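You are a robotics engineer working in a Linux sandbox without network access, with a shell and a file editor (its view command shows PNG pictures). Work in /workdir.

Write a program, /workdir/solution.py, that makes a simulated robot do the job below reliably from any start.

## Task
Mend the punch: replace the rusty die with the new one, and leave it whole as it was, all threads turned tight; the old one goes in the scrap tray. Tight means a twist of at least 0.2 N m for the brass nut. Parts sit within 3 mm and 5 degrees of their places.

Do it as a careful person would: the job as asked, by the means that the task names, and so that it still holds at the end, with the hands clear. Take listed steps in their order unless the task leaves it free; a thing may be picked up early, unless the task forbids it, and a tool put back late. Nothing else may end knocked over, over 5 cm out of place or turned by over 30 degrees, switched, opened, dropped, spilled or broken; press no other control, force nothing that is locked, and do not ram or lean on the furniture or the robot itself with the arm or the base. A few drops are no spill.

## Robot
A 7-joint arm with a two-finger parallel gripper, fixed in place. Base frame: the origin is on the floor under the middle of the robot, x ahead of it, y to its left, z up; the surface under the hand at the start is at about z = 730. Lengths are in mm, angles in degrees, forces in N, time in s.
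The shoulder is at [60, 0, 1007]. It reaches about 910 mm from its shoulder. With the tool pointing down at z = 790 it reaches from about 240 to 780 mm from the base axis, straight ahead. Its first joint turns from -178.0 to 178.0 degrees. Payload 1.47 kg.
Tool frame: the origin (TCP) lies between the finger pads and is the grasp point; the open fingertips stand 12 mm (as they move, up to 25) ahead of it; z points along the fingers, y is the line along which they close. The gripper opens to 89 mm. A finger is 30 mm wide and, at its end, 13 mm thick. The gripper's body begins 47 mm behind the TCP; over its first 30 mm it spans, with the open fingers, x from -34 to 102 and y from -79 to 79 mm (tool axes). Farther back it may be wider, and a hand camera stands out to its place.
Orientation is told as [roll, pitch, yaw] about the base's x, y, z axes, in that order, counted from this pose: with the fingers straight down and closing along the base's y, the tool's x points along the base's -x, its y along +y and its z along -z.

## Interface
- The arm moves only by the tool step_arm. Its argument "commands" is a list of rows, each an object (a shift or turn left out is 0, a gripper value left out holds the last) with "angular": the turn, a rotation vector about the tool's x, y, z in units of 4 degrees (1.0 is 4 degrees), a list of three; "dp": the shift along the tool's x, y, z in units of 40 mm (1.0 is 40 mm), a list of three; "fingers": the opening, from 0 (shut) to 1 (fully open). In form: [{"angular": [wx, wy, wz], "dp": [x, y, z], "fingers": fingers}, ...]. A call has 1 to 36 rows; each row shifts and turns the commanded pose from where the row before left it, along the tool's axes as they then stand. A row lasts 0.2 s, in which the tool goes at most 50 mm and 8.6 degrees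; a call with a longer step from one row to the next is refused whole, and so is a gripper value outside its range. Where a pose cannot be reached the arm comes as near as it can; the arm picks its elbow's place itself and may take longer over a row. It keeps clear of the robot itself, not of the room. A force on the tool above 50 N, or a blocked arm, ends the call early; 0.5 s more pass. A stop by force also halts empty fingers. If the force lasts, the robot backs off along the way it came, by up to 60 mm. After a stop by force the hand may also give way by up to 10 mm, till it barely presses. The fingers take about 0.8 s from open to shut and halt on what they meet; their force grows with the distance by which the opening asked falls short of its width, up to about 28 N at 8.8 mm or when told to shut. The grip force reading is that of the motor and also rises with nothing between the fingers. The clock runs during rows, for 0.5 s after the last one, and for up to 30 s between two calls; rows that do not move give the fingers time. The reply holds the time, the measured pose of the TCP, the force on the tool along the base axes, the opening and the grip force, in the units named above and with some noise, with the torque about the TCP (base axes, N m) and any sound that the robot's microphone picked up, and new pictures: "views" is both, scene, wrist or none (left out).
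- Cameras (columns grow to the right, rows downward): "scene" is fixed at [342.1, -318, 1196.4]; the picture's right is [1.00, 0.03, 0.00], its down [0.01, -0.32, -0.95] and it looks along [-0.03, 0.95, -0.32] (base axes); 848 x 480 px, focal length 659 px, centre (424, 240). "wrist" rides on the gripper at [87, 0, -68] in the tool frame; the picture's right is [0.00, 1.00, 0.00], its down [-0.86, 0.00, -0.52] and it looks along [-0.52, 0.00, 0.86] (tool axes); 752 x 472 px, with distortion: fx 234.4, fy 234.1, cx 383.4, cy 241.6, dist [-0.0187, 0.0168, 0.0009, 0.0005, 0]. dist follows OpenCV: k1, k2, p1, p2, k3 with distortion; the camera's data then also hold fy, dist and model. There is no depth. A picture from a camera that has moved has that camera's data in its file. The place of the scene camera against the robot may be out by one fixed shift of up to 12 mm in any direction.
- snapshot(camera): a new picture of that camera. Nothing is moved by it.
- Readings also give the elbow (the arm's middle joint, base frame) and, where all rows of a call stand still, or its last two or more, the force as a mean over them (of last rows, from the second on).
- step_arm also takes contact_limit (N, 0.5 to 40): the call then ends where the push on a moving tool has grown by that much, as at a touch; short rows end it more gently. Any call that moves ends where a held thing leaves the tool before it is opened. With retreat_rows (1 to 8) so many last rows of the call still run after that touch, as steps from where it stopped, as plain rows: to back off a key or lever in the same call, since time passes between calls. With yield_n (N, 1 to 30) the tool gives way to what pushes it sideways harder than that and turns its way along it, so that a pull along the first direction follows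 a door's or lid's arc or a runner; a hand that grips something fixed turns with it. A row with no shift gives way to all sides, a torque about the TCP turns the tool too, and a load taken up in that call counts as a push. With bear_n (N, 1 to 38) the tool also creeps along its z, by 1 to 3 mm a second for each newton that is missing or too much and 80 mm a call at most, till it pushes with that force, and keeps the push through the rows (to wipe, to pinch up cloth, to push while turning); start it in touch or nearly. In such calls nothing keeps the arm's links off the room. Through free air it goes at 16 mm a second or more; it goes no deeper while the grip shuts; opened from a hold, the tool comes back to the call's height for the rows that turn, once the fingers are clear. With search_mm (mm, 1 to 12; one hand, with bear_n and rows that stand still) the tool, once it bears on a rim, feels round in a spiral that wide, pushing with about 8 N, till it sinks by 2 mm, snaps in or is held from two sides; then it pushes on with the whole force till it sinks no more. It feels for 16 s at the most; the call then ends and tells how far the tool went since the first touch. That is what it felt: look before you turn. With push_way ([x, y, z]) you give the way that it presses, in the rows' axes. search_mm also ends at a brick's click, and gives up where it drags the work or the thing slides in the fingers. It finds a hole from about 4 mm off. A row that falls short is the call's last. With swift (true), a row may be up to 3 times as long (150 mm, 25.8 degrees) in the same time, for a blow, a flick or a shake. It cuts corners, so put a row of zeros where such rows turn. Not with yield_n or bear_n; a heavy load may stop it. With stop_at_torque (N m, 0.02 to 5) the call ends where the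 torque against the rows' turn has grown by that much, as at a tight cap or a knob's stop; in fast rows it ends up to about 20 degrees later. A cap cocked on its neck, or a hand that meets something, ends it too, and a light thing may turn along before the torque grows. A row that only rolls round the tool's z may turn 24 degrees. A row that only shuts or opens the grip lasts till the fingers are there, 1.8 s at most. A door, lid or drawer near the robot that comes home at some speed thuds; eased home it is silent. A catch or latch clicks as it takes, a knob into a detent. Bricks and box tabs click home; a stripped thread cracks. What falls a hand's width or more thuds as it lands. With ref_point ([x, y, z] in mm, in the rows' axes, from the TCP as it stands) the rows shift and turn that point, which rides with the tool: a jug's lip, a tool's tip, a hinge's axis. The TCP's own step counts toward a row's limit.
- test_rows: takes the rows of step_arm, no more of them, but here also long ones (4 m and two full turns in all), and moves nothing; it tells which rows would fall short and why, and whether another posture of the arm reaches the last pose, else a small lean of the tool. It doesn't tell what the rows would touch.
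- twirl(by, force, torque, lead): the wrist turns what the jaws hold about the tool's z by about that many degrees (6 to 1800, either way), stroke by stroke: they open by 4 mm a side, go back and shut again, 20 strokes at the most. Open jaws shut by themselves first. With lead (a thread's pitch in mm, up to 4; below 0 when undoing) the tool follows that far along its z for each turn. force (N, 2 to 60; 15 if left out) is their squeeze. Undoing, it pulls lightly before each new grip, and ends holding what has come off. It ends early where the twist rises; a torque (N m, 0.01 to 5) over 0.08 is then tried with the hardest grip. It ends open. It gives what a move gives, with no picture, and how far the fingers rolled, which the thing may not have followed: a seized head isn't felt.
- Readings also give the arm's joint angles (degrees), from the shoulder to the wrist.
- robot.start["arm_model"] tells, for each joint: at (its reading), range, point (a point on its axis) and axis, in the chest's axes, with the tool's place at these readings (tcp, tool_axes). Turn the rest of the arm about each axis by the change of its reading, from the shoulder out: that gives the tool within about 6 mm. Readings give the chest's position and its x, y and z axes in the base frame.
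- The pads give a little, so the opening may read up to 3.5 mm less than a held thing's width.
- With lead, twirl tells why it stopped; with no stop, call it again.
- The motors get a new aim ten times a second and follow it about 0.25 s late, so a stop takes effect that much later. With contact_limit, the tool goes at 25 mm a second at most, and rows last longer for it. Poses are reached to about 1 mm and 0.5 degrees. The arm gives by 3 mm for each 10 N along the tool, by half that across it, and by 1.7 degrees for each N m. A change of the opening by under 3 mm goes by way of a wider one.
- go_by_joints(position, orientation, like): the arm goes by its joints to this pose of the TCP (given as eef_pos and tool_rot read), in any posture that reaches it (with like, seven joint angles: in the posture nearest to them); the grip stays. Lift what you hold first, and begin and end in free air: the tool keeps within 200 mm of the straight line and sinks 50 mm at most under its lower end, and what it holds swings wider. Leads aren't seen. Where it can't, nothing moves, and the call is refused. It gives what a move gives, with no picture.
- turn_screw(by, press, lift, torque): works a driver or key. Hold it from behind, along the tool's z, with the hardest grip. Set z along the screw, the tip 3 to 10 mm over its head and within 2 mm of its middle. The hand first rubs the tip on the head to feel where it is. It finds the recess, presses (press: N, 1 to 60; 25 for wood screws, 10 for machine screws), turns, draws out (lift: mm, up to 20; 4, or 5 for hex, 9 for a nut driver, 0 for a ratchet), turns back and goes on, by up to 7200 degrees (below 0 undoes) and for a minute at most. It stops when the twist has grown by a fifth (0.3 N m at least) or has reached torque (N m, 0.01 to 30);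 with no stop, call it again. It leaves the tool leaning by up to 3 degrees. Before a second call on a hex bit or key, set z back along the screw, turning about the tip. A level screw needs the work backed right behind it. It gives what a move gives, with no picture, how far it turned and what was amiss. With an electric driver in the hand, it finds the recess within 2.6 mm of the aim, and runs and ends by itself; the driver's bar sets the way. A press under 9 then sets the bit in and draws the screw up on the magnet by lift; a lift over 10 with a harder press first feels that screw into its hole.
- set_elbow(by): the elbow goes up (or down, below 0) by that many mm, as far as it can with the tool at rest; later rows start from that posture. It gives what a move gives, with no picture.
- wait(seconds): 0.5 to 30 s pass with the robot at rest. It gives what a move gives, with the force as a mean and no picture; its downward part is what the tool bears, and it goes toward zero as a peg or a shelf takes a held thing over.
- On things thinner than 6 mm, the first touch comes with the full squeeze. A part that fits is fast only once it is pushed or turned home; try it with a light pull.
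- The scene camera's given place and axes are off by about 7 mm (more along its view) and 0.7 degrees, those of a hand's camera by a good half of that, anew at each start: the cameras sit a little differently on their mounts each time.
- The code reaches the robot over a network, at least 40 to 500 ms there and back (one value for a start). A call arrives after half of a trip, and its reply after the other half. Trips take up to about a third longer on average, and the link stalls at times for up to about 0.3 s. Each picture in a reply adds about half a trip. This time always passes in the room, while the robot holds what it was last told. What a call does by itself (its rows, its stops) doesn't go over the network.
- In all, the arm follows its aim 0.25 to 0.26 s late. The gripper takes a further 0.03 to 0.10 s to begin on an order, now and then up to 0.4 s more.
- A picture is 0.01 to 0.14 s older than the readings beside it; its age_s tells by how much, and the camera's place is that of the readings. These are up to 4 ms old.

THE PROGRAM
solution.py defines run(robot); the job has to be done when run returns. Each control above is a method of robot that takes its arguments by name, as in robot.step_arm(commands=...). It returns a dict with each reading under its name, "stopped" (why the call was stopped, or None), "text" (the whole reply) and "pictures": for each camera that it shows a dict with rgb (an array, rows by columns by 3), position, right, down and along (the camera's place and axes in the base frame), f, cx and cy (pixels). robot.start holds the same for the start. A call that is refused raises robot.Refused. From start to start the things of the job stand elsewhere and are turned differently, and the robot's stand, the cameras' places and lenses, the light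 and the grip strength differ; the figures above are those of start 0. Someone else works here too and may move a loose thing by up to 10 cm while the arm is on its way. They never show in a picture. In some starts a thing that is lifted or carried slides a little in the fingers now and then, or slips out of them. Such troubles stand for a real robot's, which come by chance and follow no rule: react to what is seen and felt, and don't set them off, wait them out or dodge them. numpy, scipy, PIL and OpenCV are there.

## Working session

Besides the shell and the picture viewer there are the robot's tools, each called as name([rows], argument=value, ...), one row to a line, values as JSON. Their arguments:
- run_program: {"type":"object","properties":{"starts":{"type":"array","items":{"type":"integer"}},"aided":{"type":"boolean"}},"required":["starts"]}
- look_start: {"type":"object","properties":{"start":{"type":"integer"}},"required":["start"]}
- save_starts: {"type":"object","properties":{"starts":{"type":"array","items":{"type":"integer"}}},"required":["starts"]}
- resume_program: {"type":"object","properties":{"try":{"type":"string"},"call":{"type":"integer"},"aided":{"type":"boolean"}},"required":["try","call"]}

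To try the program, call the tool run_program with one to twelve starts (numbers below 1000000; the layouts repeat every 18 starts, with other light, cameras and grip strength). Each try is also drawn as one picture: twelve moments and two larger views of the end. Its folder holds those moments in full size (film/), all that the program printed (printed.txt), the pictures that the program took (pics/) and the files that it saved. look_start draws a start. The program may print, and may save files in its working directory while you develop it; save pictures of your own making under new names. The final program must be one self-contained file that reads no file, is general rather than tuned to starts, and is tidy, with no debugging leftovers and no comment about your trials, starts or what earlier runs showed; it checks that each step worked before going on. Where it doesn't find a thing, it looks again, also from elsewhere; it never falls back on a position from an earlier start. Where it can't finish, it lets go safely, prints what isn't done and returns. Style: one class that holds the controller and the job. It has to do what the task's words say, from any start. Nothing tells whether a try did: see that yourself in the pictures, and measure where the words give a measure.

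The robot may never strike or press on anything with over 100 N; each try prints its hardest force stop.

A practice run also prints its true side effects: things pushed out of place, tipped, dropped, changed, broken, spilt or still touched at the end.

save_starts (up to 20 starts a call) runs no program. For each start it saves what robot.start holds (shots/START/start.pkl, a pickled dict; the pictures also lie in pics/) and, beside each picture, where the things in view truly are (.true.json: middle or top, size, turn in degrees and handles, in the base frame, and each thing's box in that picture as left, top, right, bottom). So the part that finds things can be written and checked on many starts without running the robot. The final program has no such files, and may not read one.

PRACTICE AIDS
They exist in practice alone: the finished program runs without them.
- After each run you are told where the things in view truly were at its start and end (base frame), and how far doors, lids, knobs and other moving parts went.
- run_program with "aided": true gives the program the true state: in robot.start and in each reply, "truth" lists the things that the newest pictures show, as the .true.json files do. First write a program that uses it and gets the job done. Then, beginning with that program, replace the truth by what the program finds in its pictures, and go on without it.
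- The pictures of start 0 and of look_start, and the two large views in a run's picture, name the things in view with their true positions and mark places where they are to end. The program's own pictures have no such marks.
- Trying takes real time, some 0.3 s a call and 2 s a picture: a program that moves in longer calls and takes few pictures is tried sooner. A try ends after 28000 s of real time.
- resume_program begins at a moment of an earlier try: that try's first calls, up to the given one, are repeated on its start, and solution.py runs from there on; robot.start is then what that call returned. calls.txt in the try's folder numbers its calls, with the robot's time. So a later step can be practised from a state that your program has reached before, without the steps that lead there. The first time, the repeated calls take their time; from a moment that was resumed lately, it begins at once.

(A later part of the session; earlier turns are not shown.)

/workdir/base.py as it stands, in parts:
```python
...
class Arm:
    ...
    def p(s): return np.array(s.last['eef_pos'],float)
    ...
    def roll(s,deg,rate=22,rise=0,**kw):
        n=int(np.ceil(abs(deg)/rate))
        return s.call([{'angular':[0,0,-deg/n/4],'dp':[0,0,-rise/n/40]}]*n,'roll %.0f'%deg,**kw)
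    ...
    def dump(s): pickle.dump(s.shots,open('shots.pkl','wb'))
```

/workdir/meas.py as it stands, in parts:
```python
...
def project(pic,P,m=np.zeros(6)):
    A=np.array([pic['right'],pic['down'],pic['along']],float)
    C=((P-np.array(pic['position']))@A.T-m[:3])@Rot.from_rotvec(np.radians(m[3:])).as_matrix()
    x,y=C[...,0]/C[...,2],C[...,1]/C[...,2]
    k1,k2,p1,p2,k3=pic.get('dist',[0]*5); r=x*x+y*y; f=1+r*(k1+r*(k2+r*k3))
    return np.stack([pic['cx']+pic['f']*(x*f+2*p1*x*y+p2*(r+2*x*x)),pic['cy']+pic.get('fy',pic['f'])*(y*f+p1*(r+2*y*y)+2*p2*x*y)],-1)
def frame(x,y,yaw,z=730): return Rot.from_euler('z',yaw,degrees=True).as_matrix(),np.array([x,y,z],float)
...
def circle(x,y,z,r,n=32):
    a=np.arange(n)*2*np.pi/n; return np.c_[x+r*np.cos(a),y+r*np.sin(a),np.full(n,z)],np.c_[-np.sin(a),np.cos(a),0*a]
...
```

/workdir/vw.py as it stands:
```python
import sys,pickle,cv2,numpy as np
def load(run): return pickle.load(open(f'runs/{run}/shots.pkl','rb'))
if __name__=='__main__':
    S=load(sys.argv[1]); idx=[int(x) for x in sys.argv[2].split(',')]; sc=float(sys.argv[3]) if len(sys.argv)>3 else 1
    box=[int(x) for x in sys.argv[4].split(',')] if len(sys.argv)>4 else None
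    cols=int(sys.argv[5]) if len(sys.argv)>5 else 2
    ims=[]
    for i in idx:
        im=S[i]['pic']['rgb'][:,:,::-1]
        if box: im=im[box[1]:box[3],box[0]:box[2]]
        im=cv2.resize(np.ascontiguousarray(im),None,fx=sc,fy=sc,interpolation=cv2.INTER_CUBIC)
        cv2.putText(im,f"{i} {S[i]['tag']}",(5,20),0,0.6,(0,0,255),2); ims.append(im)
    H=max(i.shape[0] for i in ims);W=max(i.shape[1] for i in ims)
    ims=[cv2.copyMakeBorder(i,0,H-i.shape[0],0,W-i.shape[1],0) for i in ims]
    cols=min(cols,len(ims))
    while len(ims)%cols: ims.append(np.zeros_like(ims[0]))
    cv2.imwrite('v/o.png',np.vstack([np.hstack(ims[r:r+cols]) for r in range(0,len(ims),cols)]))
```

View /workdir/v/o.png

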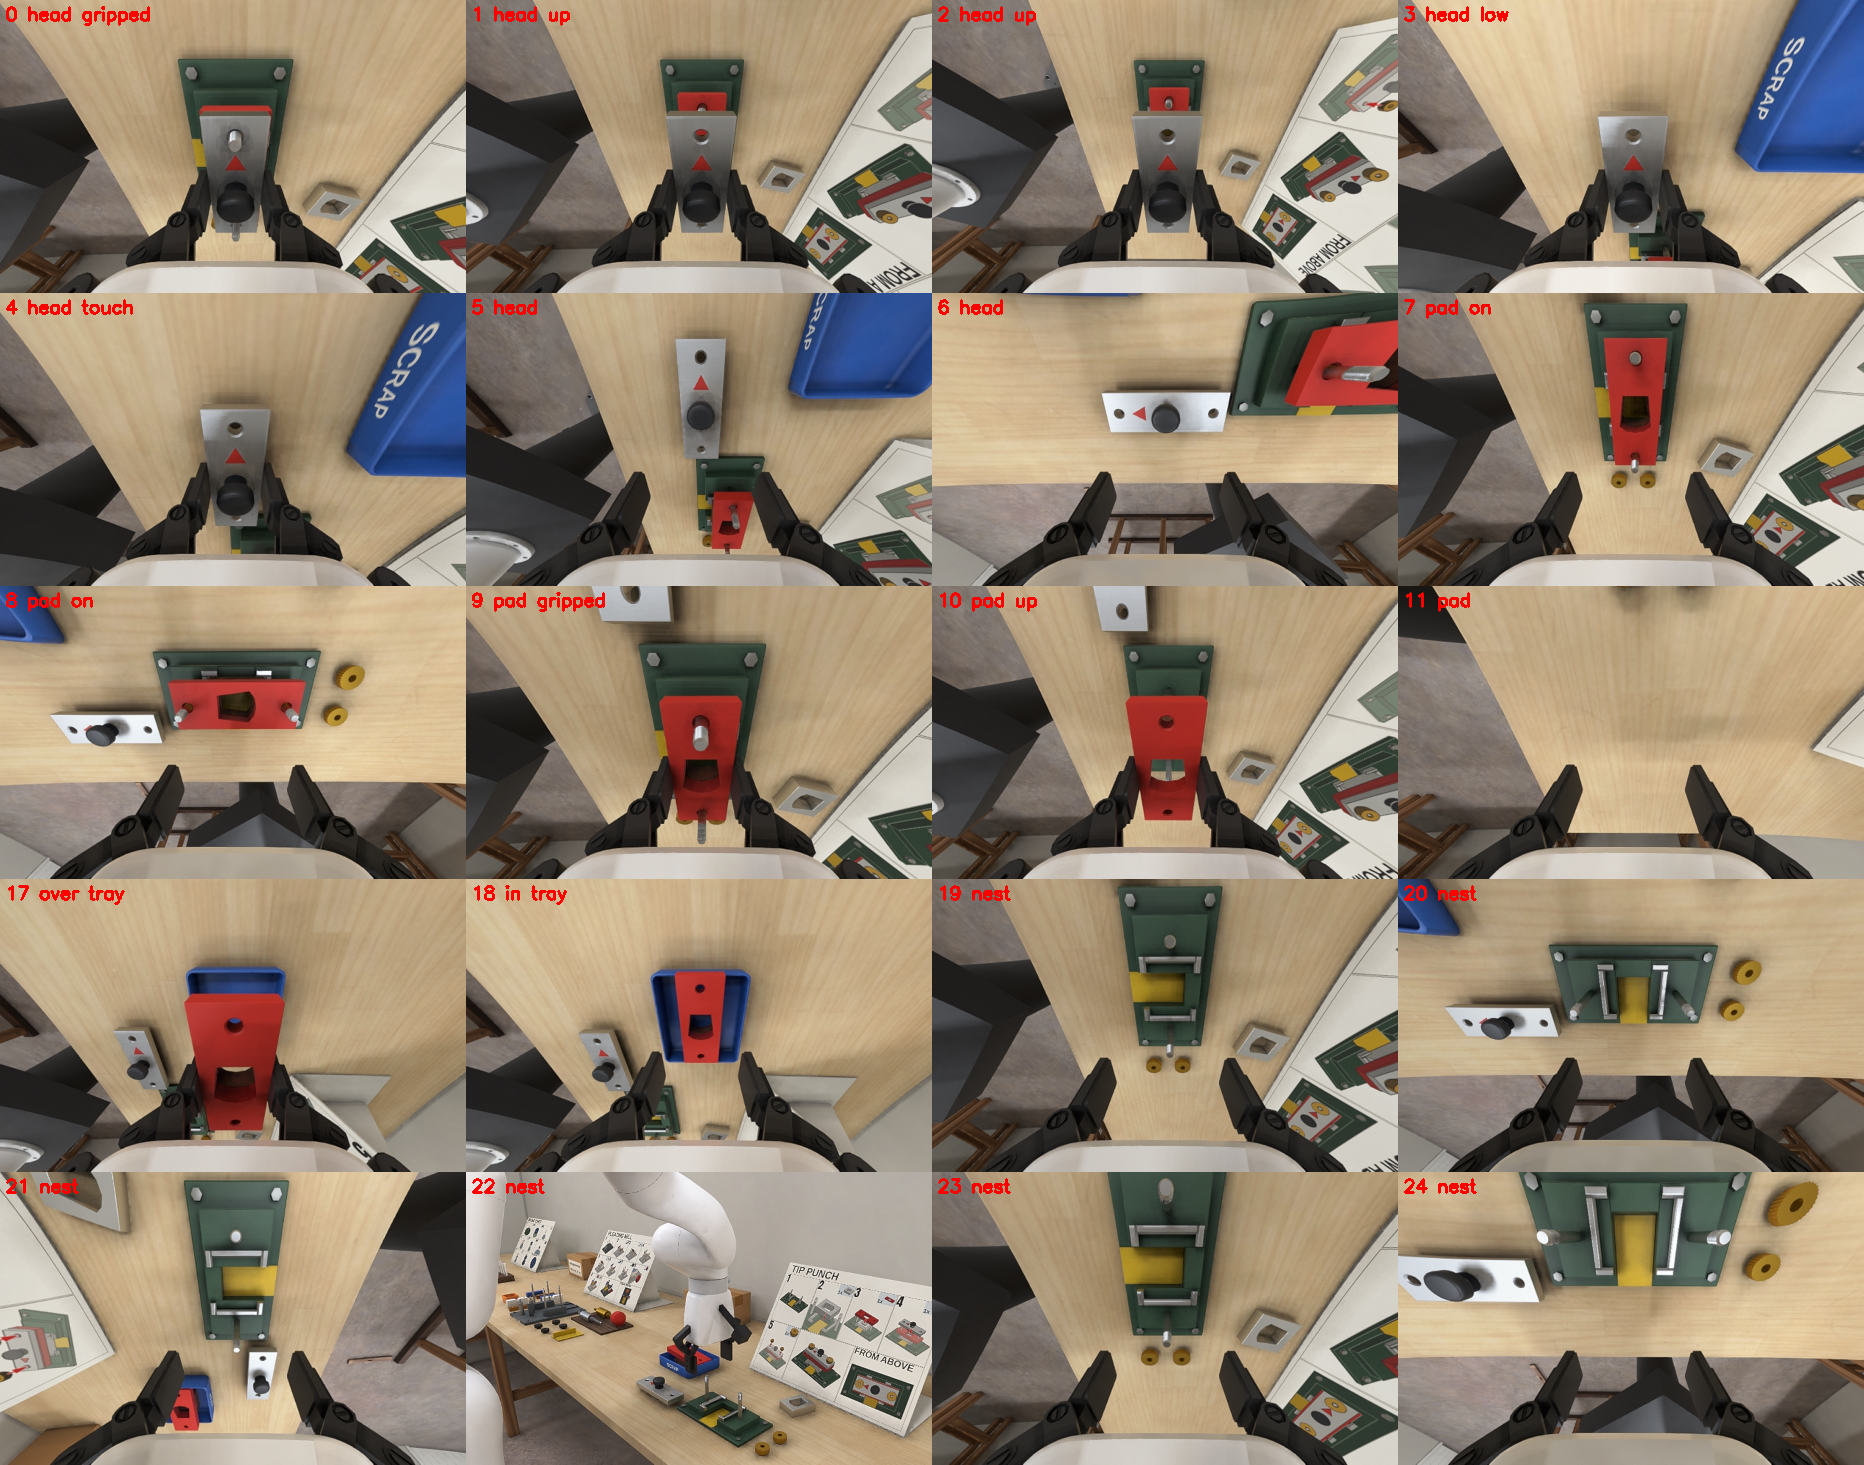

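```bash
cd /workdir && cat m1.py | head -30; cat > /tmp/c.py <<'E'
import sys; sys.path.insert(0,'/workdir')
from meas import *
import json
for n in (1,2,4,6,7,8,9,12,13,15,16,17):
    S=load(f'021_start{n}'); T={t['name']:t for s in S[:8] for t in s['truth'] if 'centre' in t}
    h=T['punch head']; F=frame(*h['centre'][:2],h['yaw'])
    def col(i,P,F=F):
        q=project(S[i]['pic'],np.array(P,float)@F[0].T+F[1]); im=cv2.blur(S[i]['pic']['rgb'],(3,3))
        return np.median([im[int(np.clip(y,0,471)),int(np.clip(x,0,751))] for x,y in q],0).astype(int).tolist()
    t=T['scrap tray']; d=T['die']
    print(n,'wood',col(3,[(u,-85,0) for u in (-100,-50,0,50,100)]),col(7,[(u,-85,0) for u in (-100,-50,0,50,100)]),'green',col(3,[(-85,v,6) for v in (-20,0,20)]),'tri',col(4,[(-26.5,0,66)]),'nut',col(4,[(-50,9,81),(-50,-9,81)]),col(4,[(50,9,81),(50,-9,81)]),col(6,[(50,9,81),(50,-9,81)]),'blue',col(7,[(0,0,4)],frame(*t['centre'][:2],0)),'die',col(8,[(0,20,18),(0,-20,18),(24,0,18),(-24,0,18)],frame(*d['centre'][:2],d['yaw'])))
print([t for t in S[0]['truth']+S[1]['truth'] if t['name']=='leaflet'][:2])
E
python /tmp/c.py | sed 's/, /,/g'
```

```text
from meas import *
S=load('007_start0'); N=load('020_start0')
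def W(p,L):
    R,t=frame(p['x'],p['y'],p['yaw']); P,D=cat(L); return P@R.T+t,D@R.T
def rect(a,b,z,n=16): return [line((-a,b,z),(a,b,z),2*n),line((-a,-b,z),(a,-b,z),2*n),line((a,-b,z),(a,b,z),n),line((-a,-b,z),(-a,b,z),n)]
def bare(p): return W(p,rect(p['L'],p['W'],p['zb'])+[circle(s*p['su'],t*p['sv'],p['zs'],p['rs'],12) for s in (1,-1) for t in (1,-1)]+[circle(s*p['pu'],0,p['zp'],p['rp'],16) for s in (1,-1)])
def whole(p): return W(p,rect(p['L'],p['W'],p['zb'])+[circle(s*p['pu'],0,p['zn'],p['rn'],40) for s in (1,-1)]+[circle(s*p['pu'],0,p['zq'],p['rq'],16) for s in (1,-1)])
par=dict(x=304.05,y=431.3,yaw=-45,L=90,W=47,zb=8,su=81,sv=37,zs=11,rs=4.5,pu=50,zp=80,rp=3.3,zn=80.5,rn=13.3,zq=80.5,rq=4,m0=2,m1=-2.5,m2=1.5,m3=0,m4=0,m5=0)
jobs=[(N[i]['pic'],bare) for i in (19,20,21,23,24)]+[(S[i]['pic'],whole) for i in range(7)]
cam=['m%d'%i for i in range(6)]
if __name__=='__main__':
    par=fit(jobs,par,['m0','m1','m2'],(10,8,6))
    par=fit(jobs,par,cam+['x','y','yaw','L','W'],(5,4,3))
    par=fit(jobs,par,[k for k in par if k not in('zn',)],(3,2,2,1.5))
    pickle.dump(par,open('par0.pkl','wb'))
    draw([jobs[i] for i in (1,3,6,7)],par,sc=1.7)
1 wood [202,172,130] [202,169,129] green [63,77,63] tri [125,37,31] nut [143,105,31] [114,81,21] [238,184,62] blue [50,83,151] die [117,110,102]
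2 wood [217,185,141] [215,179,132] green [68,81,66] tri [139,111,104] nut [145,122,83] [146,115,66] [200,178,113] blue [67,101,173] die [156,146,131]
4 wood [246,207,160] [254,220,172] green [72,85,72] tri [207,74,69] nut [186,135,43] [142,100,32] [230,173,58] blue [80,120,211] die [153,142,133]
6 wood [212,178,137] [245,205,160] green [53,65,54] tri [148,44,39] nut [142,102,29] [131,92,26] [243,198,73] blue [70,109,194] die [173,166,157]
7 wood [193,160,118] [216,179,135] green [62,75,60] tri [145,125,116] nut [101,94,85] [155,126,79] [186,166,128] blue [55,85,149] die [101,89,79]
8 wood [184,156,131] [207,176,140] green [66,83,72] tri [168,50,46] nut [149,113,49] [130,100,50] [246,203,79] blue [66,101,180] die [174,169,162]
9 wood [192,170,132] [200,179,142] green [60,76,65] tri [143,55,50] nut [145,115,46] [97,78,35] [172,148,79] blue [50,87,160] die [156,158,151]
12 wood [181,148,113] [192,157,118] green [56,65,53] tri [103,27,22] nut [121,84,22] [100,68,17] [211,157,51] blue [58,85,150] die [168,155,146]
13 wood [233,190,143] [232,189,141] green [76,88,67] tri [95,32,25] nut [149,105,29] [124,85,21] [224,173,66] blue [72,103,173] die [161,149,131]
15 wood [222,194,155] [231,202,162] green [70,88,78] tri [135,44,40] nut [146,110,34] [114,83,22] [226,186,71] blue [66,107,197] die [160,159,151]
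16 wood [203,171,132] [196,167,129] green [55,68,57] tri [122,49,46] nut [118,84,25] [93,65,16] [196,151,51] blue [57,88,159] die [157,152,149]
17 wood [195,163,125] [193,161,125] green [52,63,54] tri [144,41,38] nut [126,90,27] [98,72,28] [230,187,74] blue [56,85,150] die [158,150,141]
[]
```

```bash
cd /workdir && cat > p1.py <<'E'
"""Replace the rusty die of the punch with the new one.

Lengths are in mm, angles in degrees, forces in N; poses are 4 x 4 matrices. The "hand" frame
is the tool frame turned so that z points up: a level hand and the part that it holds have
the same axes, the fingers close along y and the camera rides on the -x side.
"""
from types import SimpleNamespace as Record

import cv2
import numpy as np
from scipy import fft, ndimage
from scipy.spatial.transform import Rotation

# ---------------------------------------------------------------------------- geometry

UP = np.array([0.0, 0.0, 1.0])
FLIP = np.diag([-1.0, 1.0, -1.0, 1.0])  # between the hand frame and the tool frame
inv, norm = np.linalg.inv, np.linalg.norm


def pose(position=(0, 0, 0), turn=(0, 0, 0)):
    """The pose with this position and rotation vector."""
    result = np.eye(4)
    result[:3, :3] = Rotation.from_rotvec(np.array(turn, float), degrees=True).as_matrix()
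    result[:3, 3] = position
    return result


def level(x=0.0, y=0.0, z=0.0, yaw=0.0):
    return pose((x, y, z), UP * yaw)


def apply(frame, points):
    return np.asarray(points, float) @ frame[:3, :3].T + frame[:3, 3]


def lifted(frame, by):
    return level(z=by) @ frame


def wrap(angle):
    return (angle + 180) % 360 - 180


def lean_of(frame):
    """The shortest rotation that takes the vertical to the frame's z axis."""
    axis = np.cross(UP, frame[:3, 2])
    return axis * np.degrees(np.arctan2(norm(axis), frame[2, 2])) / max(norm(axis), 1e-9)


def yaw_of(frame):
    upright = pose(turn=-lean_of(frame)) @ frame
    return np.degrees(np.arctan2(upright[1, 0], upright[0, 0]))


def rotation_of(frame):
    return Rotation.from_matrix(frame[:3, :3]).as_rotvec(degrees=True)


def gap(a, b):
    """The horizontal distance between two poses."""
    return norm(a[:2, 3] - b[:2, 3])


def at_height(xy, z):
    return np.concatenate([xy, np.broadcast_to(z, xy.shape[:-1])[..., None]], -1)


def box(a, b, x=0.0, y=0.0):
    return np.array([(a, b), (-a, b), (-a, -b), (a, -b)], float) + (x, y)


def disc(radius, x=0.0, y=0.0):
    angles = np.linspace(0, 2 * np.pi, int(np.clip(3 * radius, 14, 32)), endpoint=False)
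    return radius * np.c_[np.cos(angles), np.sin(angles)] + (x, y)


def mirrored(tip, *corners):
    """An outline that is symmetric about x, from its tip on +x and its corners on +y."""
    return np.array([(tip, 0), *corners, *[(x, -y) for x, y in corners[::-1]]], float)


def inside(outline, xy, margin=0.0):
    """Which points lie in a convex, anticlockwise outline that is grown by the margin."""
    sides = np.roll(outline, -1, 0) - outline
    normals = np.c_[sides[:, 1], -sides[:, 0]] / norm(sides, axis=1)[:, None]
    return (xy @ normals.T <= (outline * normals).sum(1) + margin).all(-1)


def rim(outline, corner=2.0):
    """Evenly spread points on an outline, short of its corners, and their outward normals."""
    points, normals = [], []
    for a, b in zip(outline, np.roll(outline, -1, 0)):
        length = norm(b - a)
        along, skip = (b - a) / length, min(corner, length / 4)
        count = int(np.clip((length - 2 * skip) / 1.8, 1, 40))
        steps = skip + (np.arange(count) + 0.5) / count * (length - 2 * skip)
        points.append(a + steps[:, None] * along)
        normals.append(np.tile((along[1], -along[0]), (count, 1)))
    return np.vstack(points), np.vstack(normals)


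def solid(outline, bottom, top, *holes):
    return Record(outline=outline, bottom=bottom, top=top, holes=holes)


def edge(outline, top, bottom=None, shiny=False, corner=2.0):
    """A line to look for. A matt side is seen by its silhouette, a shiny one by its top."""
    points, normals = rim(outline, corner)
    return Record(xy=points, normals=normals, top=top, shiny=shiny,
                  bottom=top if bottom is None else bottom)


def paint(colours, z, outline, *holes):
    """An area that shows one of these colours."""
    reach = np.abs(outline).max()
    steps = np.arange(-reach, reach, max(1.5, np.ptp(outline, axis=0).min() / 25))
    xy = np.stack(np.meshgrid(steps, steps), -1).reshape(-1, 2)
    keep = inside(outline, xy, -1.5)
    for hole in holes:
        keep &= ~inside(hole, xy, 1.5)
    return Record(colours=colours.split(), points=at_height(xy[keep], z))


def hidden(solids, points, eye):
    """Which points the solids hide from an eye above them."""
    result = np.zeros(len(points), bool)
    slope = (eye - points)[:, :2] / np.maximum(eye[2] - points[:, 2:], 1e-3)
    for body in solids:
        for z in np.linspace(body.bottom, body.top, 6):
            xy = points[:, :2] + slope * (z - points[:, 2:])
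            hit = (z > points[:, 2] + 0.5) & (z < eye[2]) & inside(body.outline, xy, -0.15)
            for hole in body.holes:
                hit &= ~inside(hole, xy, 0.15)
            result |= hit
    return result


def fingertip(opening):
    """How far the fingertips stand below the hand's origin."""
    return np.interp(opening, (0, 27, 36, 49, 67, 89), (24.6, 25, 24.7, 23, 19.6, 11.8))


def gripper(opening):
    """The solids of the gripper in the hand frame, a little too large."""
    tip, inner = -fingertip(opening), opening / 2 - 1
    solids = [solid(box(45, 80), 44, 66)]
    for side in (1, -1):
        solids.append(solid(box(17, 8.5, 0, side * (inner + 8.5)), tip - 2, tip + 24))
        solids.append(solid(box(22, 20, 0, side * (inner + 20)), tip + 24, 47))
    return solids


# ---------------------------------------------------------------------------- the parts
# Each part has its origin in the middle of its underside; the +x end of a tag is pointed.

POSTS = (-50.0, 50.0)
POST_HOLES = [disc(5.5, x) for x in POSTS]
DIE_TAG = mirrored(18.2, (16.2, 9.2), (11.2, 15.3), (-18, 11.6))
PAD_TAG = mirrored(19.4, (17.2, 9.7), (11.9, 16.3), (-19.5, 11.8))
ARROW = np.array([(-35.9, 0), (-22, -7.9), (-22, 7.9)])

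PUNCH = Record(
    name='punch', face=6, turn=360,
    solids=[solid(box(95, 50), 0, 6), solid(box(72, 36), 6, 22), solid(box(65, 26), 22, 66),
            solid(disc(15), 78, 88), solid(box(19, 10, 0, -42), 6, 22),
            *[solid(disc(13.2, x), 66, 81) for x in POSTS]],
    edges=[edge(box(95, 50), 6, 0), *[edge(disc(13.2, x), 81, 66, True) for x in POSTS],
           *[edge(disc(4.1, x), 80.5) for x in POSTS]],
    paints=[paint('green', 6, box(95, 50), box(72, 60)), paint('red', 66, ARROW),
            *[paint('brass', 81, disc(13, x), disc(4, x)) for x in POSTS]])
NUT = Record(
    name='nut', face=15, turn=0, width=26.4, grip=26.5,
    solids=[solid(disc(13.2), 0, 15)],
    edges=[edge(disc(13.2), 15, 0), edge(disc(4.15), 15)],
    paints=[paint('brass', 15, disc(13.2), disc(4.2))])
HEAD = Record(
    name='head', face=23, turn=360, width=44, grip=36,
    solids=[solid(box(64, 22), 11, 23), solid(disc(8), 23, 38), solid(disc(15), 36, 45)],
    edges=[edge(box(64, 22), 23, 11, True), edge(ARROW, 23),
           *[edge(hole, 23) for hole in POST_HOLES]],
    paints=[paint('steel', 23, box(64, 22), ARROW, *POST_HOLES), paint('red', 23, ARROW)])
PAD = Record(
    name='pad', face=14, turn=360, width=50, grip=25,
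    solids=[solid(box(64, 25), 0, 14)],
    edges=[edge(box(64, 25), 14, 0), edge(PAD_TAG, 14), *[edge(hole, 14) for hole in POST_HOLES]],
    paints=[paint('red', 14, box(64, 25), PAD_TAG, *POST_HOLES)])
DIE = Record(
    name='die', face=18, turn=360, width=50, grip=27,
    solids=[solid(box(30, 25), 0, 18)],
    edges=[edge(box(30, 25), 18, 0, True), edge(DIE_TAG, 18, corner=1)],
    paints=[paint('steel wood', 18, box(30, 25), DIE_TAG)])
TRAY = Record(
    name='tray', face=30, turn=180,
    solids=[solid(box(65, 55), 0, 30)],
    edges=[edge(box(65, 55), 30, 0, corner=12)],
    paints=[paint('blue', 30, box(65, 55), box(45, 35))])

# ---------------------------------------------------------------------------- vision


def colour_masks(rgb):
    """Which pixels have which colour, judged by ratios that shade and exposure leave alone."""
    red, green, blue = cv2.split(np.log(cv2.blur(rgb.astype(np.float32), (3, 3)) + 4))
    warm, yellow = red - green, green - blue
    return {'red': warm > 0.55, 'blue': yellow < -0.25,
            'green': (warm < -0.07) & (yellow > 0.02) & (green < 5),
            'brass': (warm > 0.02) & (warm < 0.55) & (yellow > 0.58),
            'wood': (abs(warm - 0.16) < 0.1) & (yellow > 0.13) & (yellow < 0.46) & (green > 4.2),
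            'steel': (abs(warm - 0.04) < 0.14) & (abs(yellow) < 0.22) & (green > 3.7)}


def make_view(picture, hand=None, opening=89.0):
    """A picture with its camera; the hand is given for the camera that rides on it."""
    camera = pose(picture['position'])
    camera[:3, :3] = np.array([picture['right'], picture['down'], picture['along']]).T
    rgb = np.asarray(picture['rgb'])
    return Record(rgb=rgb.astype(np.float32), masks=colour_masks(rgb), camera=camera, hand=hand,
                  mount=np.eye(4), opening=opening, dist=picture.get('dist', np.zeros(5)),
                  focal=np.array([picture['f'], picture.get('fy', picture['f'])]),
                  centre=np.array([picture['cx'], picture['cy']]))


def eye_of(view):
    return (view.camera @ view.mount)[:3, 3]


def project(view, points, mount=None):
    local = apply(inv(view.camera @ (view.mount if mount is None else mount)), points)
    depth = np.maximum(local[..., 2], 1.0)
    x, y = np.clip(local[..., 0] / depth, -3, 3), np.clip(local[..., 1] / depth, -3, 3)
    k1, k2, p1, p2, k3 = view.dist
    square = x * x + y * y
    radial = 1 + square * (k1 + square * (k2 + square * k3))
    bent = np.stack([x * radial + 2 * p1 * x * y + p2 * (square + 2 * x * x),
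                     y * radial + p1 * (square + 2 * y * y) + 2 * p2 * x * y], -1)
    return np.where(local[..., 2:] > 1, bent * view.focal + view.centre, -100.0)


def sample(image, pixels):
    """The image at a two-dimensional array of pixel positions."""
    return cv2.remap(np.asarray(image, np.float32), pixels.astype(np.float32), None,
                     cv2.INTER_LINEAR)


def in_sight(view, points):
    """Which points are in the picture and not behind the gripper."""
    pixels = project(view, points)
    seen = ((pixels > 4) & (pixels < np.array(view.rgb.shape[1::-1]) - 5)).all(-1)
    if view.hand is not None:
        to_hand = inv(view.hand)
        seen[seen] = ~hidden(gripper(view.opening), apply(to_hand, points[seen]),
                             apply(to_hand, eye_of(view)))
    return seen


def visible(view, shape, place, points):
    eye = apply(inv(place), eye_of(view))
    return in_sight(view, apply(place, points)) & ~hidden(shape.solids, points, eye)


def visible_edges(view, shape, place):
    """The shape's edge points that this view shows clearly, and their directions."""
    eye = apply(inv(place), eye_of(view))
    points, tangents = [], []
    for line in shape.edges:
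        tops, bottoms = at_height(line.xy, line.top), at_height(line.xy, line.bottom)
        ahead = ((eye[:2] - line.xy) * line.normals).sum(1)
        keep = np.ones(len(tops), bool)
        if line.shiny:
            side = ahead * (line.top - line.bottom) * view.focal[0] / ((eye - tops) ** 2).sum(1)
            keep = (side < 0.7) | (side > 3)
        else:
            tops[ahead > 0] = bottoms[ahead > 0]
        points.append(tops[keep])
        tangents.append(at_height(line.normals[keep, ::-1] * (-1, 1), 0))
    points, tangents = np.vstack(points), np.vstack(tangents)
    seen = visible(view, shape, place, points)
    return points[seen], tangents[seen]


def nearest_edges(view, points, tangents, reach):
    """Search across each projected point: the edge's pixel, its normal and its contrast."""
    pixels = project(view, points)
    along = project(view, points + 0.1 * tangents) - pixels
    along /= np.maximum(norm(along, axis=1, keepdims=True), 1e-9)
    across = along[:, ::-1] * (1, -1)
    steps = np.arange(-reach - 1, reach + 1.01, 0.5)
    line = pixels[:, None] + across[:, None] * steps[:, None]
    profile = sum(sample(view.rgb, line + along[:, None] * shift) for shift in (-1, 0, 1)) / 3
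    slope = norm(profile[:, 2:] - profile[:, :-2], axis=2)
    before, here, after, steps = slope[:, :-2], slope[:, 1:-1], slope[:, 2:], steps[2:-2]
    peaks = here * (here >= before) * (here >= after)
    best = np.arange(len(points)), (np.sqrt(peaks) * np.exp(-(steps / reach) ** 2)).argmax(1)
    bend = np.minimum(before[best] - 2 * here[best] + after[best], -1e-6)
    offset = steps[best[1]] + np.clip(0.25 * (before[best] - after[best]) / bend, -0.5, 0.5)
    return pixels + across * offset[:, None], across, peaks[best]


def paint_match(views, shape, place):
    """The share of the right colour in the shape's worst matching area."""
    shares = []
    for area in shape.paints:
        hits = []
        for view in views:
            points = area.points[visible(view, shape, place, area.points)]
            columns, rows = project(view, apply(place, points)).round().astype(int).T
            hits.extend(np.any([view.masks[name][rows, columns] for name in area.colours], 0))
        if len(hits) > 0.2 * len(area.points):
            shares.append(np.mean(hits))
    return min(shares, default=0.0)


FLAT = (5, 5, 0, 0, 0, 5)  # how far a fit may move a part: shifts, then turns, in its own axes
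LOOSE = (5, 5, 4, 5, 8, 5)
RIGID = (0, 0, 0, 0, 0, 0)


def fit(views, shape, place, freedom=FLAT, mount_freedom=RIGID, reaches=(6, 4, 2.5, 2)):
    """Move the shape, and the camera on its mount if allowed, onto the edges in the views."""
    spread = np.array([*freedom, *mount_freedom], float)
    spread[5] *= shape.turn > 0
    free, change = np.flatnonzero(spread), np.zeros(12)
    first_place, first_mount = place, views[0].mount

    def state(x):
        return first_place @ pose(x[:3], x[3:6]), first_mount @ pose(x[6:9], x[9:])

    def errors(x):
        trial, mount = state(x)
        return np.concatenate([((project(view, apply(trial, points), mount) - pixels) * normals).sum(1)
                               for view, points, pixels, normals, _ in matches])

    for reach in reaches:
        place, mount = state(change)
        matches = []
        for view in views:
            view = Record(**{**vars(view), 'mount': mount})
            points, tangents = visible_edges(view, shape, place)
            if len(points):
                matches.append((view, points, *nearest_edges(
                    view, apply(place, points), tangents @ place[:3, :3].T, reach)))
        if sum(len(match[1]) for match in matches) < 15:
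            return Record(place=first_place, mount=first_mount, score=0.0)
        contrast = np.clip(np.concatenate([match[4] for match in matches]) / 8 - 0.5, 0, 1)
        slopes = np.array([errors(change + 0.01 * np.eye(12)[k]) - errors(change)
                           for k in free]) / 0.01
        for _ in range(5):
            error = errors(change)
            weights = contrast / (1 + (error / (reach / 4)) ** 2)
            prior = 1 / spread[free] ** 2
            change[free] -= np.linalg.solve((slopes * weights) @ slopes.T + np.diag(prior),
                                            (slopes * weights) @ error + prior * change[free])
    place, mount = state(change)
    support = np.mean(contrast * np.exp(-(errors(change) / 1.2) ** 2))
    colour = paint_match([match[0] for match in matches], shape, place)
    return Record(place=place, mount=mount, score=support * min(1.0, colour / 0.6))


def best_fit(views, shape, places, freedom=FLAT):
    """The best of the fits from these first guesses, each tried both ways round."""
    turns = (0, 180) if shape.turn == 360 else (0,)
    fits = [fit(views, shape, place @ level(yaw=turn), freedom)
            for place in places for turn in turns]
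    return max(fits, key=lambda found: found.score, default=Record(place=None, score=0.0))


def scan(view, shape, centre, radius, floor, count=4):
    """Likely places for the shape standing at this height, found in a top view of the area."""
    size = np.abs(shape.solids[0].outline).max()
    cell = np.clip(size / 25, 1.2, 3.0)
    cells = fft.next_fast_len(int(2 * (radius + size) / cell))
    steps = (np.arange(cells) - cells // 2) * cell
    ground = at_height(np.stack(np.meshgrid(steps, steps), -1) + centre[:2], floor + shape.face)
    pixels = project(view, ground)
    top = sample(cv2.GaussianBlur(view.rgb, (0, 0), 0.8), pixels)
    gradient = (cv2.Sobel(top, -1, 1, 0) + 1j * cv2.Sobel(top, -1, 0, 1)) / 8
    lines = (gradient ** 2).sum(-1)  # squared, so that an edge's sign does not count
    lines = ndimage.gaussian_filter(lines / (np.abs(lines) + 40), 0.7)
    area = shape.paints[0]
    colour = sample(np.any([view.masks[name] for name in area.colours], 0), pixels)
    spectra = [fft.fft2(image.astype(np.complex64)) for image in (lines, colour)]
    flat = [line for line in shape.edges if line.top == shape.face]
    xy = np.vstack([line.xy for line in flat]) @ (1, 1j)
    normals = np.vstack([line.normals for line in flat]) @ (1, 1j)

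    def correlate(spectrum, points, values):
        stencil = np.zeros((cells, cells), np.complex64)
        index = np.round(points / cell)
        np.add.at(stencil, (index.imag.astype(int), index.real.astype(int)), values / len(points))
        return fft.ifft2(spectrum * fft.fft2(stencil).conj()).real

    best, yaws = np.zeros((cells, cells)), np.zeros((cells, cells))
    for yaw in np.arange(0, 180 if shape.turn else 1, 5.0):
        turn = np.exp(1j * np.radians(yaw))
        score = correlate(spectra[0], xy * turn, (normals * turn) ** 2)
        score *= np.clip(correlate(spectra[1], area.points[:, :2] @ (1, 1j) * turn, 1) / 0.6, 0, 1)
        yaws[score > best], best = yaw, np.maximum(best, score)
    best[np.hypot(*np.meshgrid(steps, steps)) > radius] = 0
    peaks = np.argwhere((best == ndimage.maximum_filter(best, int(size / cell))) & (best > 0.12))
    peaks = sorted(map(tuple, peaks), key=lambda peak: -best[peak])[:count]
    return [level(*ground[peak][:2], floor, yaws[peak]) for peak in peaks]

E
cat > tv.py <<'E'
import time,sys,pickle
from p1 import *
from vw import load
def hand_of(s):
    H=pose(s['eef_pos']); H[:3,:3]=Rotation.from_euler('xyz',s['tool_rot'],degrees=True).as_matrix(); return H
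def V(s,mount=None):
    v=make_view(s['pic'],hand_of(s) if s['cam']=='wrist' else None,s['w'])
    if mount is not None and s['cam']=='wrist': v.mount=mount
    return v
def ps(T): return 'None' if T is None else '(%.1f,%.1f,%.1f|%.1f,t%.1f)'%(*T[:3,3],yaw_of(T),norm(lean_of(T)))
def ms(M): return np.round([*M[:3,3],*rotation_of(M)],2).tolist()
def draw(v,items,half=None,sc=2):
    im=cv2.resize(v.rgb[:,:,::-1].astype(np.uint8),None,fx=sc,fy=sc,interpolation=cv2.INTER_CUBIC)
    for sh,T in items:
        P,_=visible_edges(v,sh,T)
        for q in project(v,apply(T,P)): cv2.circle(im,tuple(np.round(((q+.5)*sc-.5)*16).astype(int).tolist()),12,(255,0,255),-1,cv2.LINE_AA,4)
    if half:
        c=(project(v,apply(items[0][1],[0,0,items[0][0].face]))*sc).astype(int); im=cv2.getRectSubPix(im,(2*half[0],2*half[1]),(float(c[0]),float(c[1])))
    return im
def sheet(ims,cols,name='v/o.png'):
    ims=list(ims)
    while len(ims)%cols: ims.append(0*ims[0])
    cv2.imwrite(name,np.vstack([np.hstack(ims[i:i+cols]) for i in range(0,len(ims),cols)]))
STARTS=(1,2,4,6,7,8,9,12,13,15,16,17)
E
cat > t1.py <<'E'
from tv import *
cal={}
for n in STARTS:
    S=load(f'021_start{n}'); T={t['name']:t for s in S[:8] for t in s['truth'] if 'centre' in t}
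    h=T['punch head']; t0=time.time()
    v=V(S[2]); c=scan(v,PUNCH,np.array(S[2]['eef_pos']),200,730)
    fs=[fit([v],PUNCH,p@level(yaw=a),FLAT,(0,0,6,0,0,0),(8,6,4,2.5,2)) for p in c for a in (0,180)]
    f=max(fs,key=lambda f:f.score)
    vs=[V(S[i],f.mount) for i in (2,3,4,5,6)]
    g=fit(vs,PUNCH,f.place,FLAT,(6,6,6,1,1,1),(10,8,6,4,3,2,2))
    cal[n]=(g.place,g.mount)
    print(n,h['centre'][:2],h['yaw'],np.round(sorted([x.score for x in fs])[::-1][:3],2),ps(f.place),'|',ps(g.place),round(g.score,2),ms(g.mount),round(time.time()-t0,1))
pickle.dump(cal,open('cal.pkl','wb'))
E
python t1.py
```

```text
1 [198.0, 537.0] -45.0 [0.93 0.   0.  ] (199.0,536.8,730.0|-44.8,t0.0) | (198.0,537.6,730.0|-45.4,t0.0) 0.94 [0.7, -0.02, -2.46, 0.18, -0.22, 0.57] 2.4
2 [163.0, 502.0] -45.0 [0.93 0.  ] (158.6,506.3,730.0|-45.0,t0.0) | (162.6,502.0,730.0|-45.5,t0.0) 0.94 [-3.23, 5.49, 3.27, 0.44, -0.38, 0.34] 1.8
4 [127.0, 537.0] -45.0 [0.95 0.  ] (122.5,538.2,730.0|-44.9,t0.0) | (126.9,537.4,730.0|-45.9,t0.0) 0.94 [-0.2, 2.66, 1.25, -0.15, -0.55, 1.0] 1.6
6 [198.0, 537.0] -45.0 [0.95 0.  ] (195.5,538.9,730.0|-45.4,t0.0) | (197.6,537.6,730.0|-44.8,t0.0) 0.91 [-1.56, 0.62, 3.63, -0.26, 0.23, -0.43] 1.8
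7 [163.0, 502.0] -45.0 [0.95 0.  ] (158.7,494.7,730.0|-45.2,t0.0) | (159.0,493.4,730.0|-43.9,t0.0) 0.25 [-3.55, 0.12, -8.14, -0.1, 0.86, -0.98] 1.8
8 [233.0, 431.0] -45.0 [0.94 0.  ] (230.2,433.5,730.0|-45.1,t0.0) | (233.5,431.5,730.0|-45.4,t0.0) 0.93 [-2.44, 2.81, -1.45, 0.01, -0.08, 0.35] 2.0
9 [420.0, 290.0] -90.0 [0.92 0.   0.  ] (419.2,284.0,730.0|-89.9,t0.0) | (420.1,289.5,730.0|-90.1,t0.0) 0.92 [3.37, 0.24, 2.79, -0.08, 0.29, 0.18] 2.1
12 [198.0, 467.0] -45.0 [0.95 0.  ] (198.2,466.3,730.0|-45.2,t0.0) | (197.4,466.7,730.0|-46.8,t0.0) 0.93 [1.6, -1.58, -7.21, -0.07, -0.83, 1.5] 1.8
13 [269.0, 396.0] -45.0 [0.94 0.   0.  ] (275.0,395.4,730.0|-44.9,t0.0) | (271.6,393.1,730.0|-46.7,t0.0) 0.64 [2.57, 0.08, -3.36, 0.35, -1.07, 1.42] 2.0
15 [233.0, 502.0] -45.0 [0.94 0.  ] (230.6,500.2,730.0|-45.0,t0.0) | (233.5,502.0,730.0|-45.4,t0.0) 0.93 [0.48, 3.35, -5.89, 0.19, 0.0, 0.49] 1.9
16 [420.0, 190.0] -90.0 [0.94 0.   0.  ] (416.4,188.2,730.0|-89.9,t0.0) | (419.7,189.9,730.0|-91.3,t0.0) 0.92 [3.02, 1.28, 5.25, -0.23, -0.7, 1.11] 2.3
17 [269.0, 537.0] -45.0 [0.95 0.  ] (268.2,540.7,730.0|-44.8,t0.0) | (268.7,537.8,730.0|-45.0,t0.0) 0.95 [-1.87, -0.41, 5.8, -0.16, -0.28, 0.16] 1.7
```

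```bash
cd /workdir && python - <<'E'
s=open('p1.py').read()
a=s.index("def fit(views"); b=s.index("def best_fit")
new='''def match_edges(view, shape, place, reach):
    """Pair the shape's edge points with the edges that the picture shows near them."""
    points, tangents = visible_edges(view, shape, place)
    if len(points) < 15:
        return []
    pixels, normals, contrast = nearest_edges(view, apply(place, points),
                                              tangents @ place[:3, :3].T, reach)
    return [Record(view=view, points=points, pixels=pixels, normals=normals,
                   weights=np.clip(contrast / 8 - 0.5, 0, 1))]


def fit(views, shape, place, freedom=FLAT, mount_freedom=RIGID, reaches=(6, 4, 2.5, 2), pairs=()):
    """Move the shape, and the camera on its mount if allowed, onto the edges in the views.

    Pairs from earlier fits, if given, stand in for the first search.
    """
    spread = np.array([*freedom, *mount_freedom], float)
    spread[5] *= shape.turn > 0
    free, change = np.flatnonzero(spread), np.zeros(12)
    prior, first_place, first_mount = 1 / spread[free] ** 2, place, views[0].mount

    def state(x):
        return first_place @ pose(x[:3], x[3:6]), first_mount @ pose(x[6:9], x[9:])

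    def errors(x):
        trial, mount = state(x)
        return np.concatenate([((project(pair.view, apply(trial, pair.points), mount) - pair.pixels)
                                * pair.normals).sum(1) for pair in pairs])

    for turn, reach in enumerate(reaches):
        if turn or not pairs:
            pairs = [pair for view in views for pair in match_edges(view, shape, place, reach)]
        if not pairs:
            return Record(place=place, score=0.0, pairs=[])
        contrast = np.concatenate([pair.weights for pair in pairs])
        slopes = (np.array([errors(change + 0.01 * np.eye(12)[k]) for k in free])
                  - errors(change)) / 0.01
        for _ in range(5):
            error = errors(change)
            weighted = slopes * contrast / (1 + (4 * error / reach) ** 2)
            change[free] -= np.linalg.solve(weighted @ slopes.T + np.diag(prior),
                                            weighted @ error + prior * change[free])
        place, mount = state(change)
        views = [Record(**{**vars(view), 'mount': mount}) for view in views]
    support = np.mean(contrast * np.exp(-(errors(change) / 1.2) ** 2))
    score = support * min(1.0, paint_match(views, shape, place) / 0.6)
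    return Record(place=place, mount=mount, score=score, pairs=pairs)


'''
s=s[:a]+new+s[b:]
s=s.replace('''def best_fit(views, shape, places, freedom=FLAT):
    """The best of the fits from these first guesses, each tried both ways round."""
    turns = (0, 180) if shape.turn == 360 else (0,)
    fits = [fit(views, shape, place @ level(yaw=turn), freedom)
''','''def best_fit(view, shape, places, *freedoms):
    """The best of the fits from these first guesses, each tried both ways round."""
    turns = (0, 180) if shape.turn == 360 else (0,)
    fits = [fit([view], shape, place @ level(yaw=turn), *freedoms)
''')
open('p1.py','w').write(s)
E
cat > t1.py <<'E'
from tv import *
cal={}
ZOOM=(0,0,8,0,0,0)
for n in STARTS:
    S=load(f'021_start{n}'); T={t['name']:t for s in S[:8] for t in s['truth'] if 'centre' in t}
    h=T['punch head']; t0=time.time()
    vs=[V(S[i]) for i in (2,3,4,5,6,7)]
    f=best_fit(vs[0],PUNCH,scan(vs[0],PUNCH,np.array(S[2]['eef_pos']),200,730),FLAT,ZOOM)
    fs=[best_fit(v,PUNCH,scan(v,PUNCH,f.place[:3,3],30,730,1),FLAT,ZOOM) for v in vs]
    g=fit(vs,PUNCH,f.place,FLAT,(4,4,6,.3,.3,.3),(100,10,3,2,2),[p for x in fs for p in x.pairs])
    cal[n]=(g.place,g.mount)
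    print(n,h['centre'][:2],h['yaw'],np.round([x.score for x in fs],2),'|',ps(g.place),round(g.score,2),ms(g.mount),round(time.time()-t0,1))
pickle.dump(cal,open('cal.pkl','wb'))
for n in range(18):
    s=pickle.load(open(f'shots/{n}/start.pkl','rb')); o=[]; t0=time.time()
    for cam in ('wrist','scene'):
        v=make_view(s['pictures'][cam],hand_of(s) if cam=='wrist' else None)
        c=scan(v,PUNCH,np.array([60,0.]),750,730,6)
        fs=sorted([best_fit(v,PUNCH,[p],FLAT,ZOOM) for p in c],key=lambda f:-f.score)
        o.append((ps(fs[0].place),np.round([f.score for f in fs[:2]],2).tolist()) if fs else None)
    print(n,o,round(time.time()-t0,1))
E
python t1.py
```

```text
1 [198.0, 537.0] -45.0 [0.93 0.93 0.94 0.89 0.91 0.9 ] | (198.0,537.6,730.0|-45.0,t0.0) 0.94 [0.32, -0.06, -2.51, 0.16, 0.02, 0.17] 3.6
2 [163.0, 502.0] -45.0 [0.93 0.91 0.9  0.84 0.91 0.91] | (162.7,502.0,730.0|-45.2,t0.0) 0.94 [-3.52, 5.37, 3.22, 0.39, -0.18, 0.05] 3.5
4 [127.0, 537.0] -45.0 [0.95 0.95 0.94 0.95 0.95 0.94] | (126.9,537.4,730.0|-45.2,t0.0) 0.93 [-0.83, 2.73, 1.26, -0.14, -0.14, 0.35] 2.4
6 [198.0, 537.0] -45.0 [0.95 0.95 0.94 0.93 0.89 0.94] | (197.6,537.6,730.0|-45.2,t0.0) 0.91 [-1.2, 0.8, 3.69, -0.2, -0.0, -0.11] 3.6
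7 [163.0, 502.0] -45.0 [0.95 0.94 0.92 0.65 0.94 0.94] | (162.4,501.5,730.0|-45.2,t0.0) 0.94 [6.0, 3.81, -6.06, 0.11, 0.12, 0.1] 4.0
8 [233.0, 431.0] -45.0 [0.94 0.91 0.94 0.92 0.67 0.92] | (233.6,431.5,730.0|-45.2,t0.0) 0.92 [-2.74, 2.76, -1.5, -0.01, 0.09, 0.13] 3.9
9 [420.0, 290.0] -90.0 [0.92 0.92 0.9  0.92 0.89 0.92] | (420.1,289.5,730.0|-90.1,t0.0) 0.92 [3.34, 0.2, 2.76, -0.1, 0.29, 0.23] 3.5
12 [198.0, 467.0] -45.0 [0.95 0.94 0.95 0.92 0.94 0.94] | (197.3,466.6,730.0|-45.5,t0.0) 0.92 [0.48, -1.6, -7.28, -0.08, -0.17, 0.31] 3.5
13 [269.0, 396.0] -45.0 [0.94 0.93 0.92 0.94 0.84 0.95] | (268.9,395.9,730.0|-44.8,t0.0) 0.94 [0.23, -3.79, -5.53, 0.27, 0.08, -0.06] 4.6
15 [233.0, 502.0] -45.0 [0.95 0.94 0.93 0.9  0.92 0.93] | (233.6,502.0,730.0|-45.0,t0.0) 0.92 [0.23, 3.16, -6.01, 0.13, 0.19, 0.15] 3.5
16 [420.0, 190.0] -90.0 [0.94 0.94 0.93 0.87 0.94 0.93] | (419.7,189.8,730.0|-90.3,t0.0) 0.92 [2.47, 1.05, 5.23, -0.3, -0.26, 0.28] 3.8
17 [269.0, 537.0] -45.0 [0.95 0.94 0.93 0.93 0.95 0.95] | (268.7,537.8,730.0|-44.8,t0.0) 0.94 [-1.98, -0.3, 5.76, -0.15, -0.18, -0.05] 3.3
0 [('(305.1,429.1,730.0|-45.1,t0.0)', [0.94, 0.26]), ('(308.9,426.0,730.0|-44.6,t0.0)', [0.93, 0.0])] 4.6
1 [('(200.4,537.3,730.0|-44.9,t0.0)', [0.92, 0.0]), ('(171.5,562.2,730.0|-44.5,t0.0)', [0.9])] 4.0
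2 [('(161.5,506.9,730.0|-45.1,t0.0)', [0.96, 0.0]), ('(158.2,502.1,730.0|134.8,t0.0)', [0.93, 0.0])] 3.9
3 [('(342.6,543.5,730.0|-45.0,t0.0)', [0.95, 0.0]), ('(336.3,525.0,730.0|-40.4,t0.0)', [0.27, 0.0])] 3.9
4 [('(121.7,538.7,730.0|-44.9,t0.0)', [0.92]), ('(141.7,530.6,730.0|-44.9,t0.0)', [0.87, 0.0])] 3.8
5 [('(300.2,432.1,730.0|-45.1,t0.0)', [0.91]), ('(317.2,412.6,730.0|128.1,t0.0)', [0.0, 0.0])] 4.2
6 [('(196.7,537.9,730.0|-45.7,t0.0)', [0.97, 0.26]), ('(206.4,521.1,730.0|135.0,t0.0)', [0.92, 0.0])] 4.5
7 [('(159.8,493.0,730.0|-45.1,t0.0)', [0.84]), ('(179.9,514.4,730.0|-45.3,t0.0)', [0.65, 0.0])] 4.0
8 [('(231.1,432.7,730.0|-45.1,t0.0)', [0.95, 0.29]), ('(236.4,405.1,730.0|-44.4,t0.0)', [0.01, 0.0])] 5.1
9 [('(418.5,284.3,730.0|-89.9,t0.0)', [0.93, 0.0]), ('(427.6,277.6,730.0|-89.5,t0.0)', [0.85, 0.0])] 5.0
10 [('(413.8,239.3,730.0|-89.9,t0.0)', [0.88, 0.0]), ('(412.3,239.1,730.0|89.2,t0.0)', [0.0, 0.0])] 5.8
11 [('(302.2,509.8,730.0|-44.6,t0.0)', [0.91]), ('(309.4,492.5,730.0|-44.5,t0.0)', [0.76, 0.0])] 3.7
12 [('(198.0,466.5,730.0|-45.2,t0.0)', [0.93]), ('(205.2,466.2,730.0|136.1,t0.0)', [0.0, 0.0])] 4.0
13 [('(277.3,395.5,730.0|-44.8,t0.0)', [0.94, 0.0]), ('(281.7,378.9,730.0|-45.5,t0.0)', [0.48, 0.0])] 4.1
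14 [('(298.3,499.0,730.0|-45.0,t0.0)', [0.95, 0.0]), ('(312.4,528.8,730.0|-45.1,t0.0)', [0.8, 0.0])] 3.9
15 [('(229.8,499.9,730.0|-44.9,t0.0)', [0.95, 0.0]), ('(219.7,503.0,730.0|-46.0,t0.0)', [0.25, 0.0])] 5.1
16 [('(416.3,187.5,730.0|-90.0,t0.0)', [0.91, 0.0]), ('(434.2,193.8,730.0|-90.6,t0.0)', [0.44, 0.0])] 4.3
17 [('(267.5,542.3,730.0|-44.8,t0.0)', [0.92]), ('(248.2,551.4,730.0|-44.1,t0.0)', [0.9, 0.0])] 4.2
```

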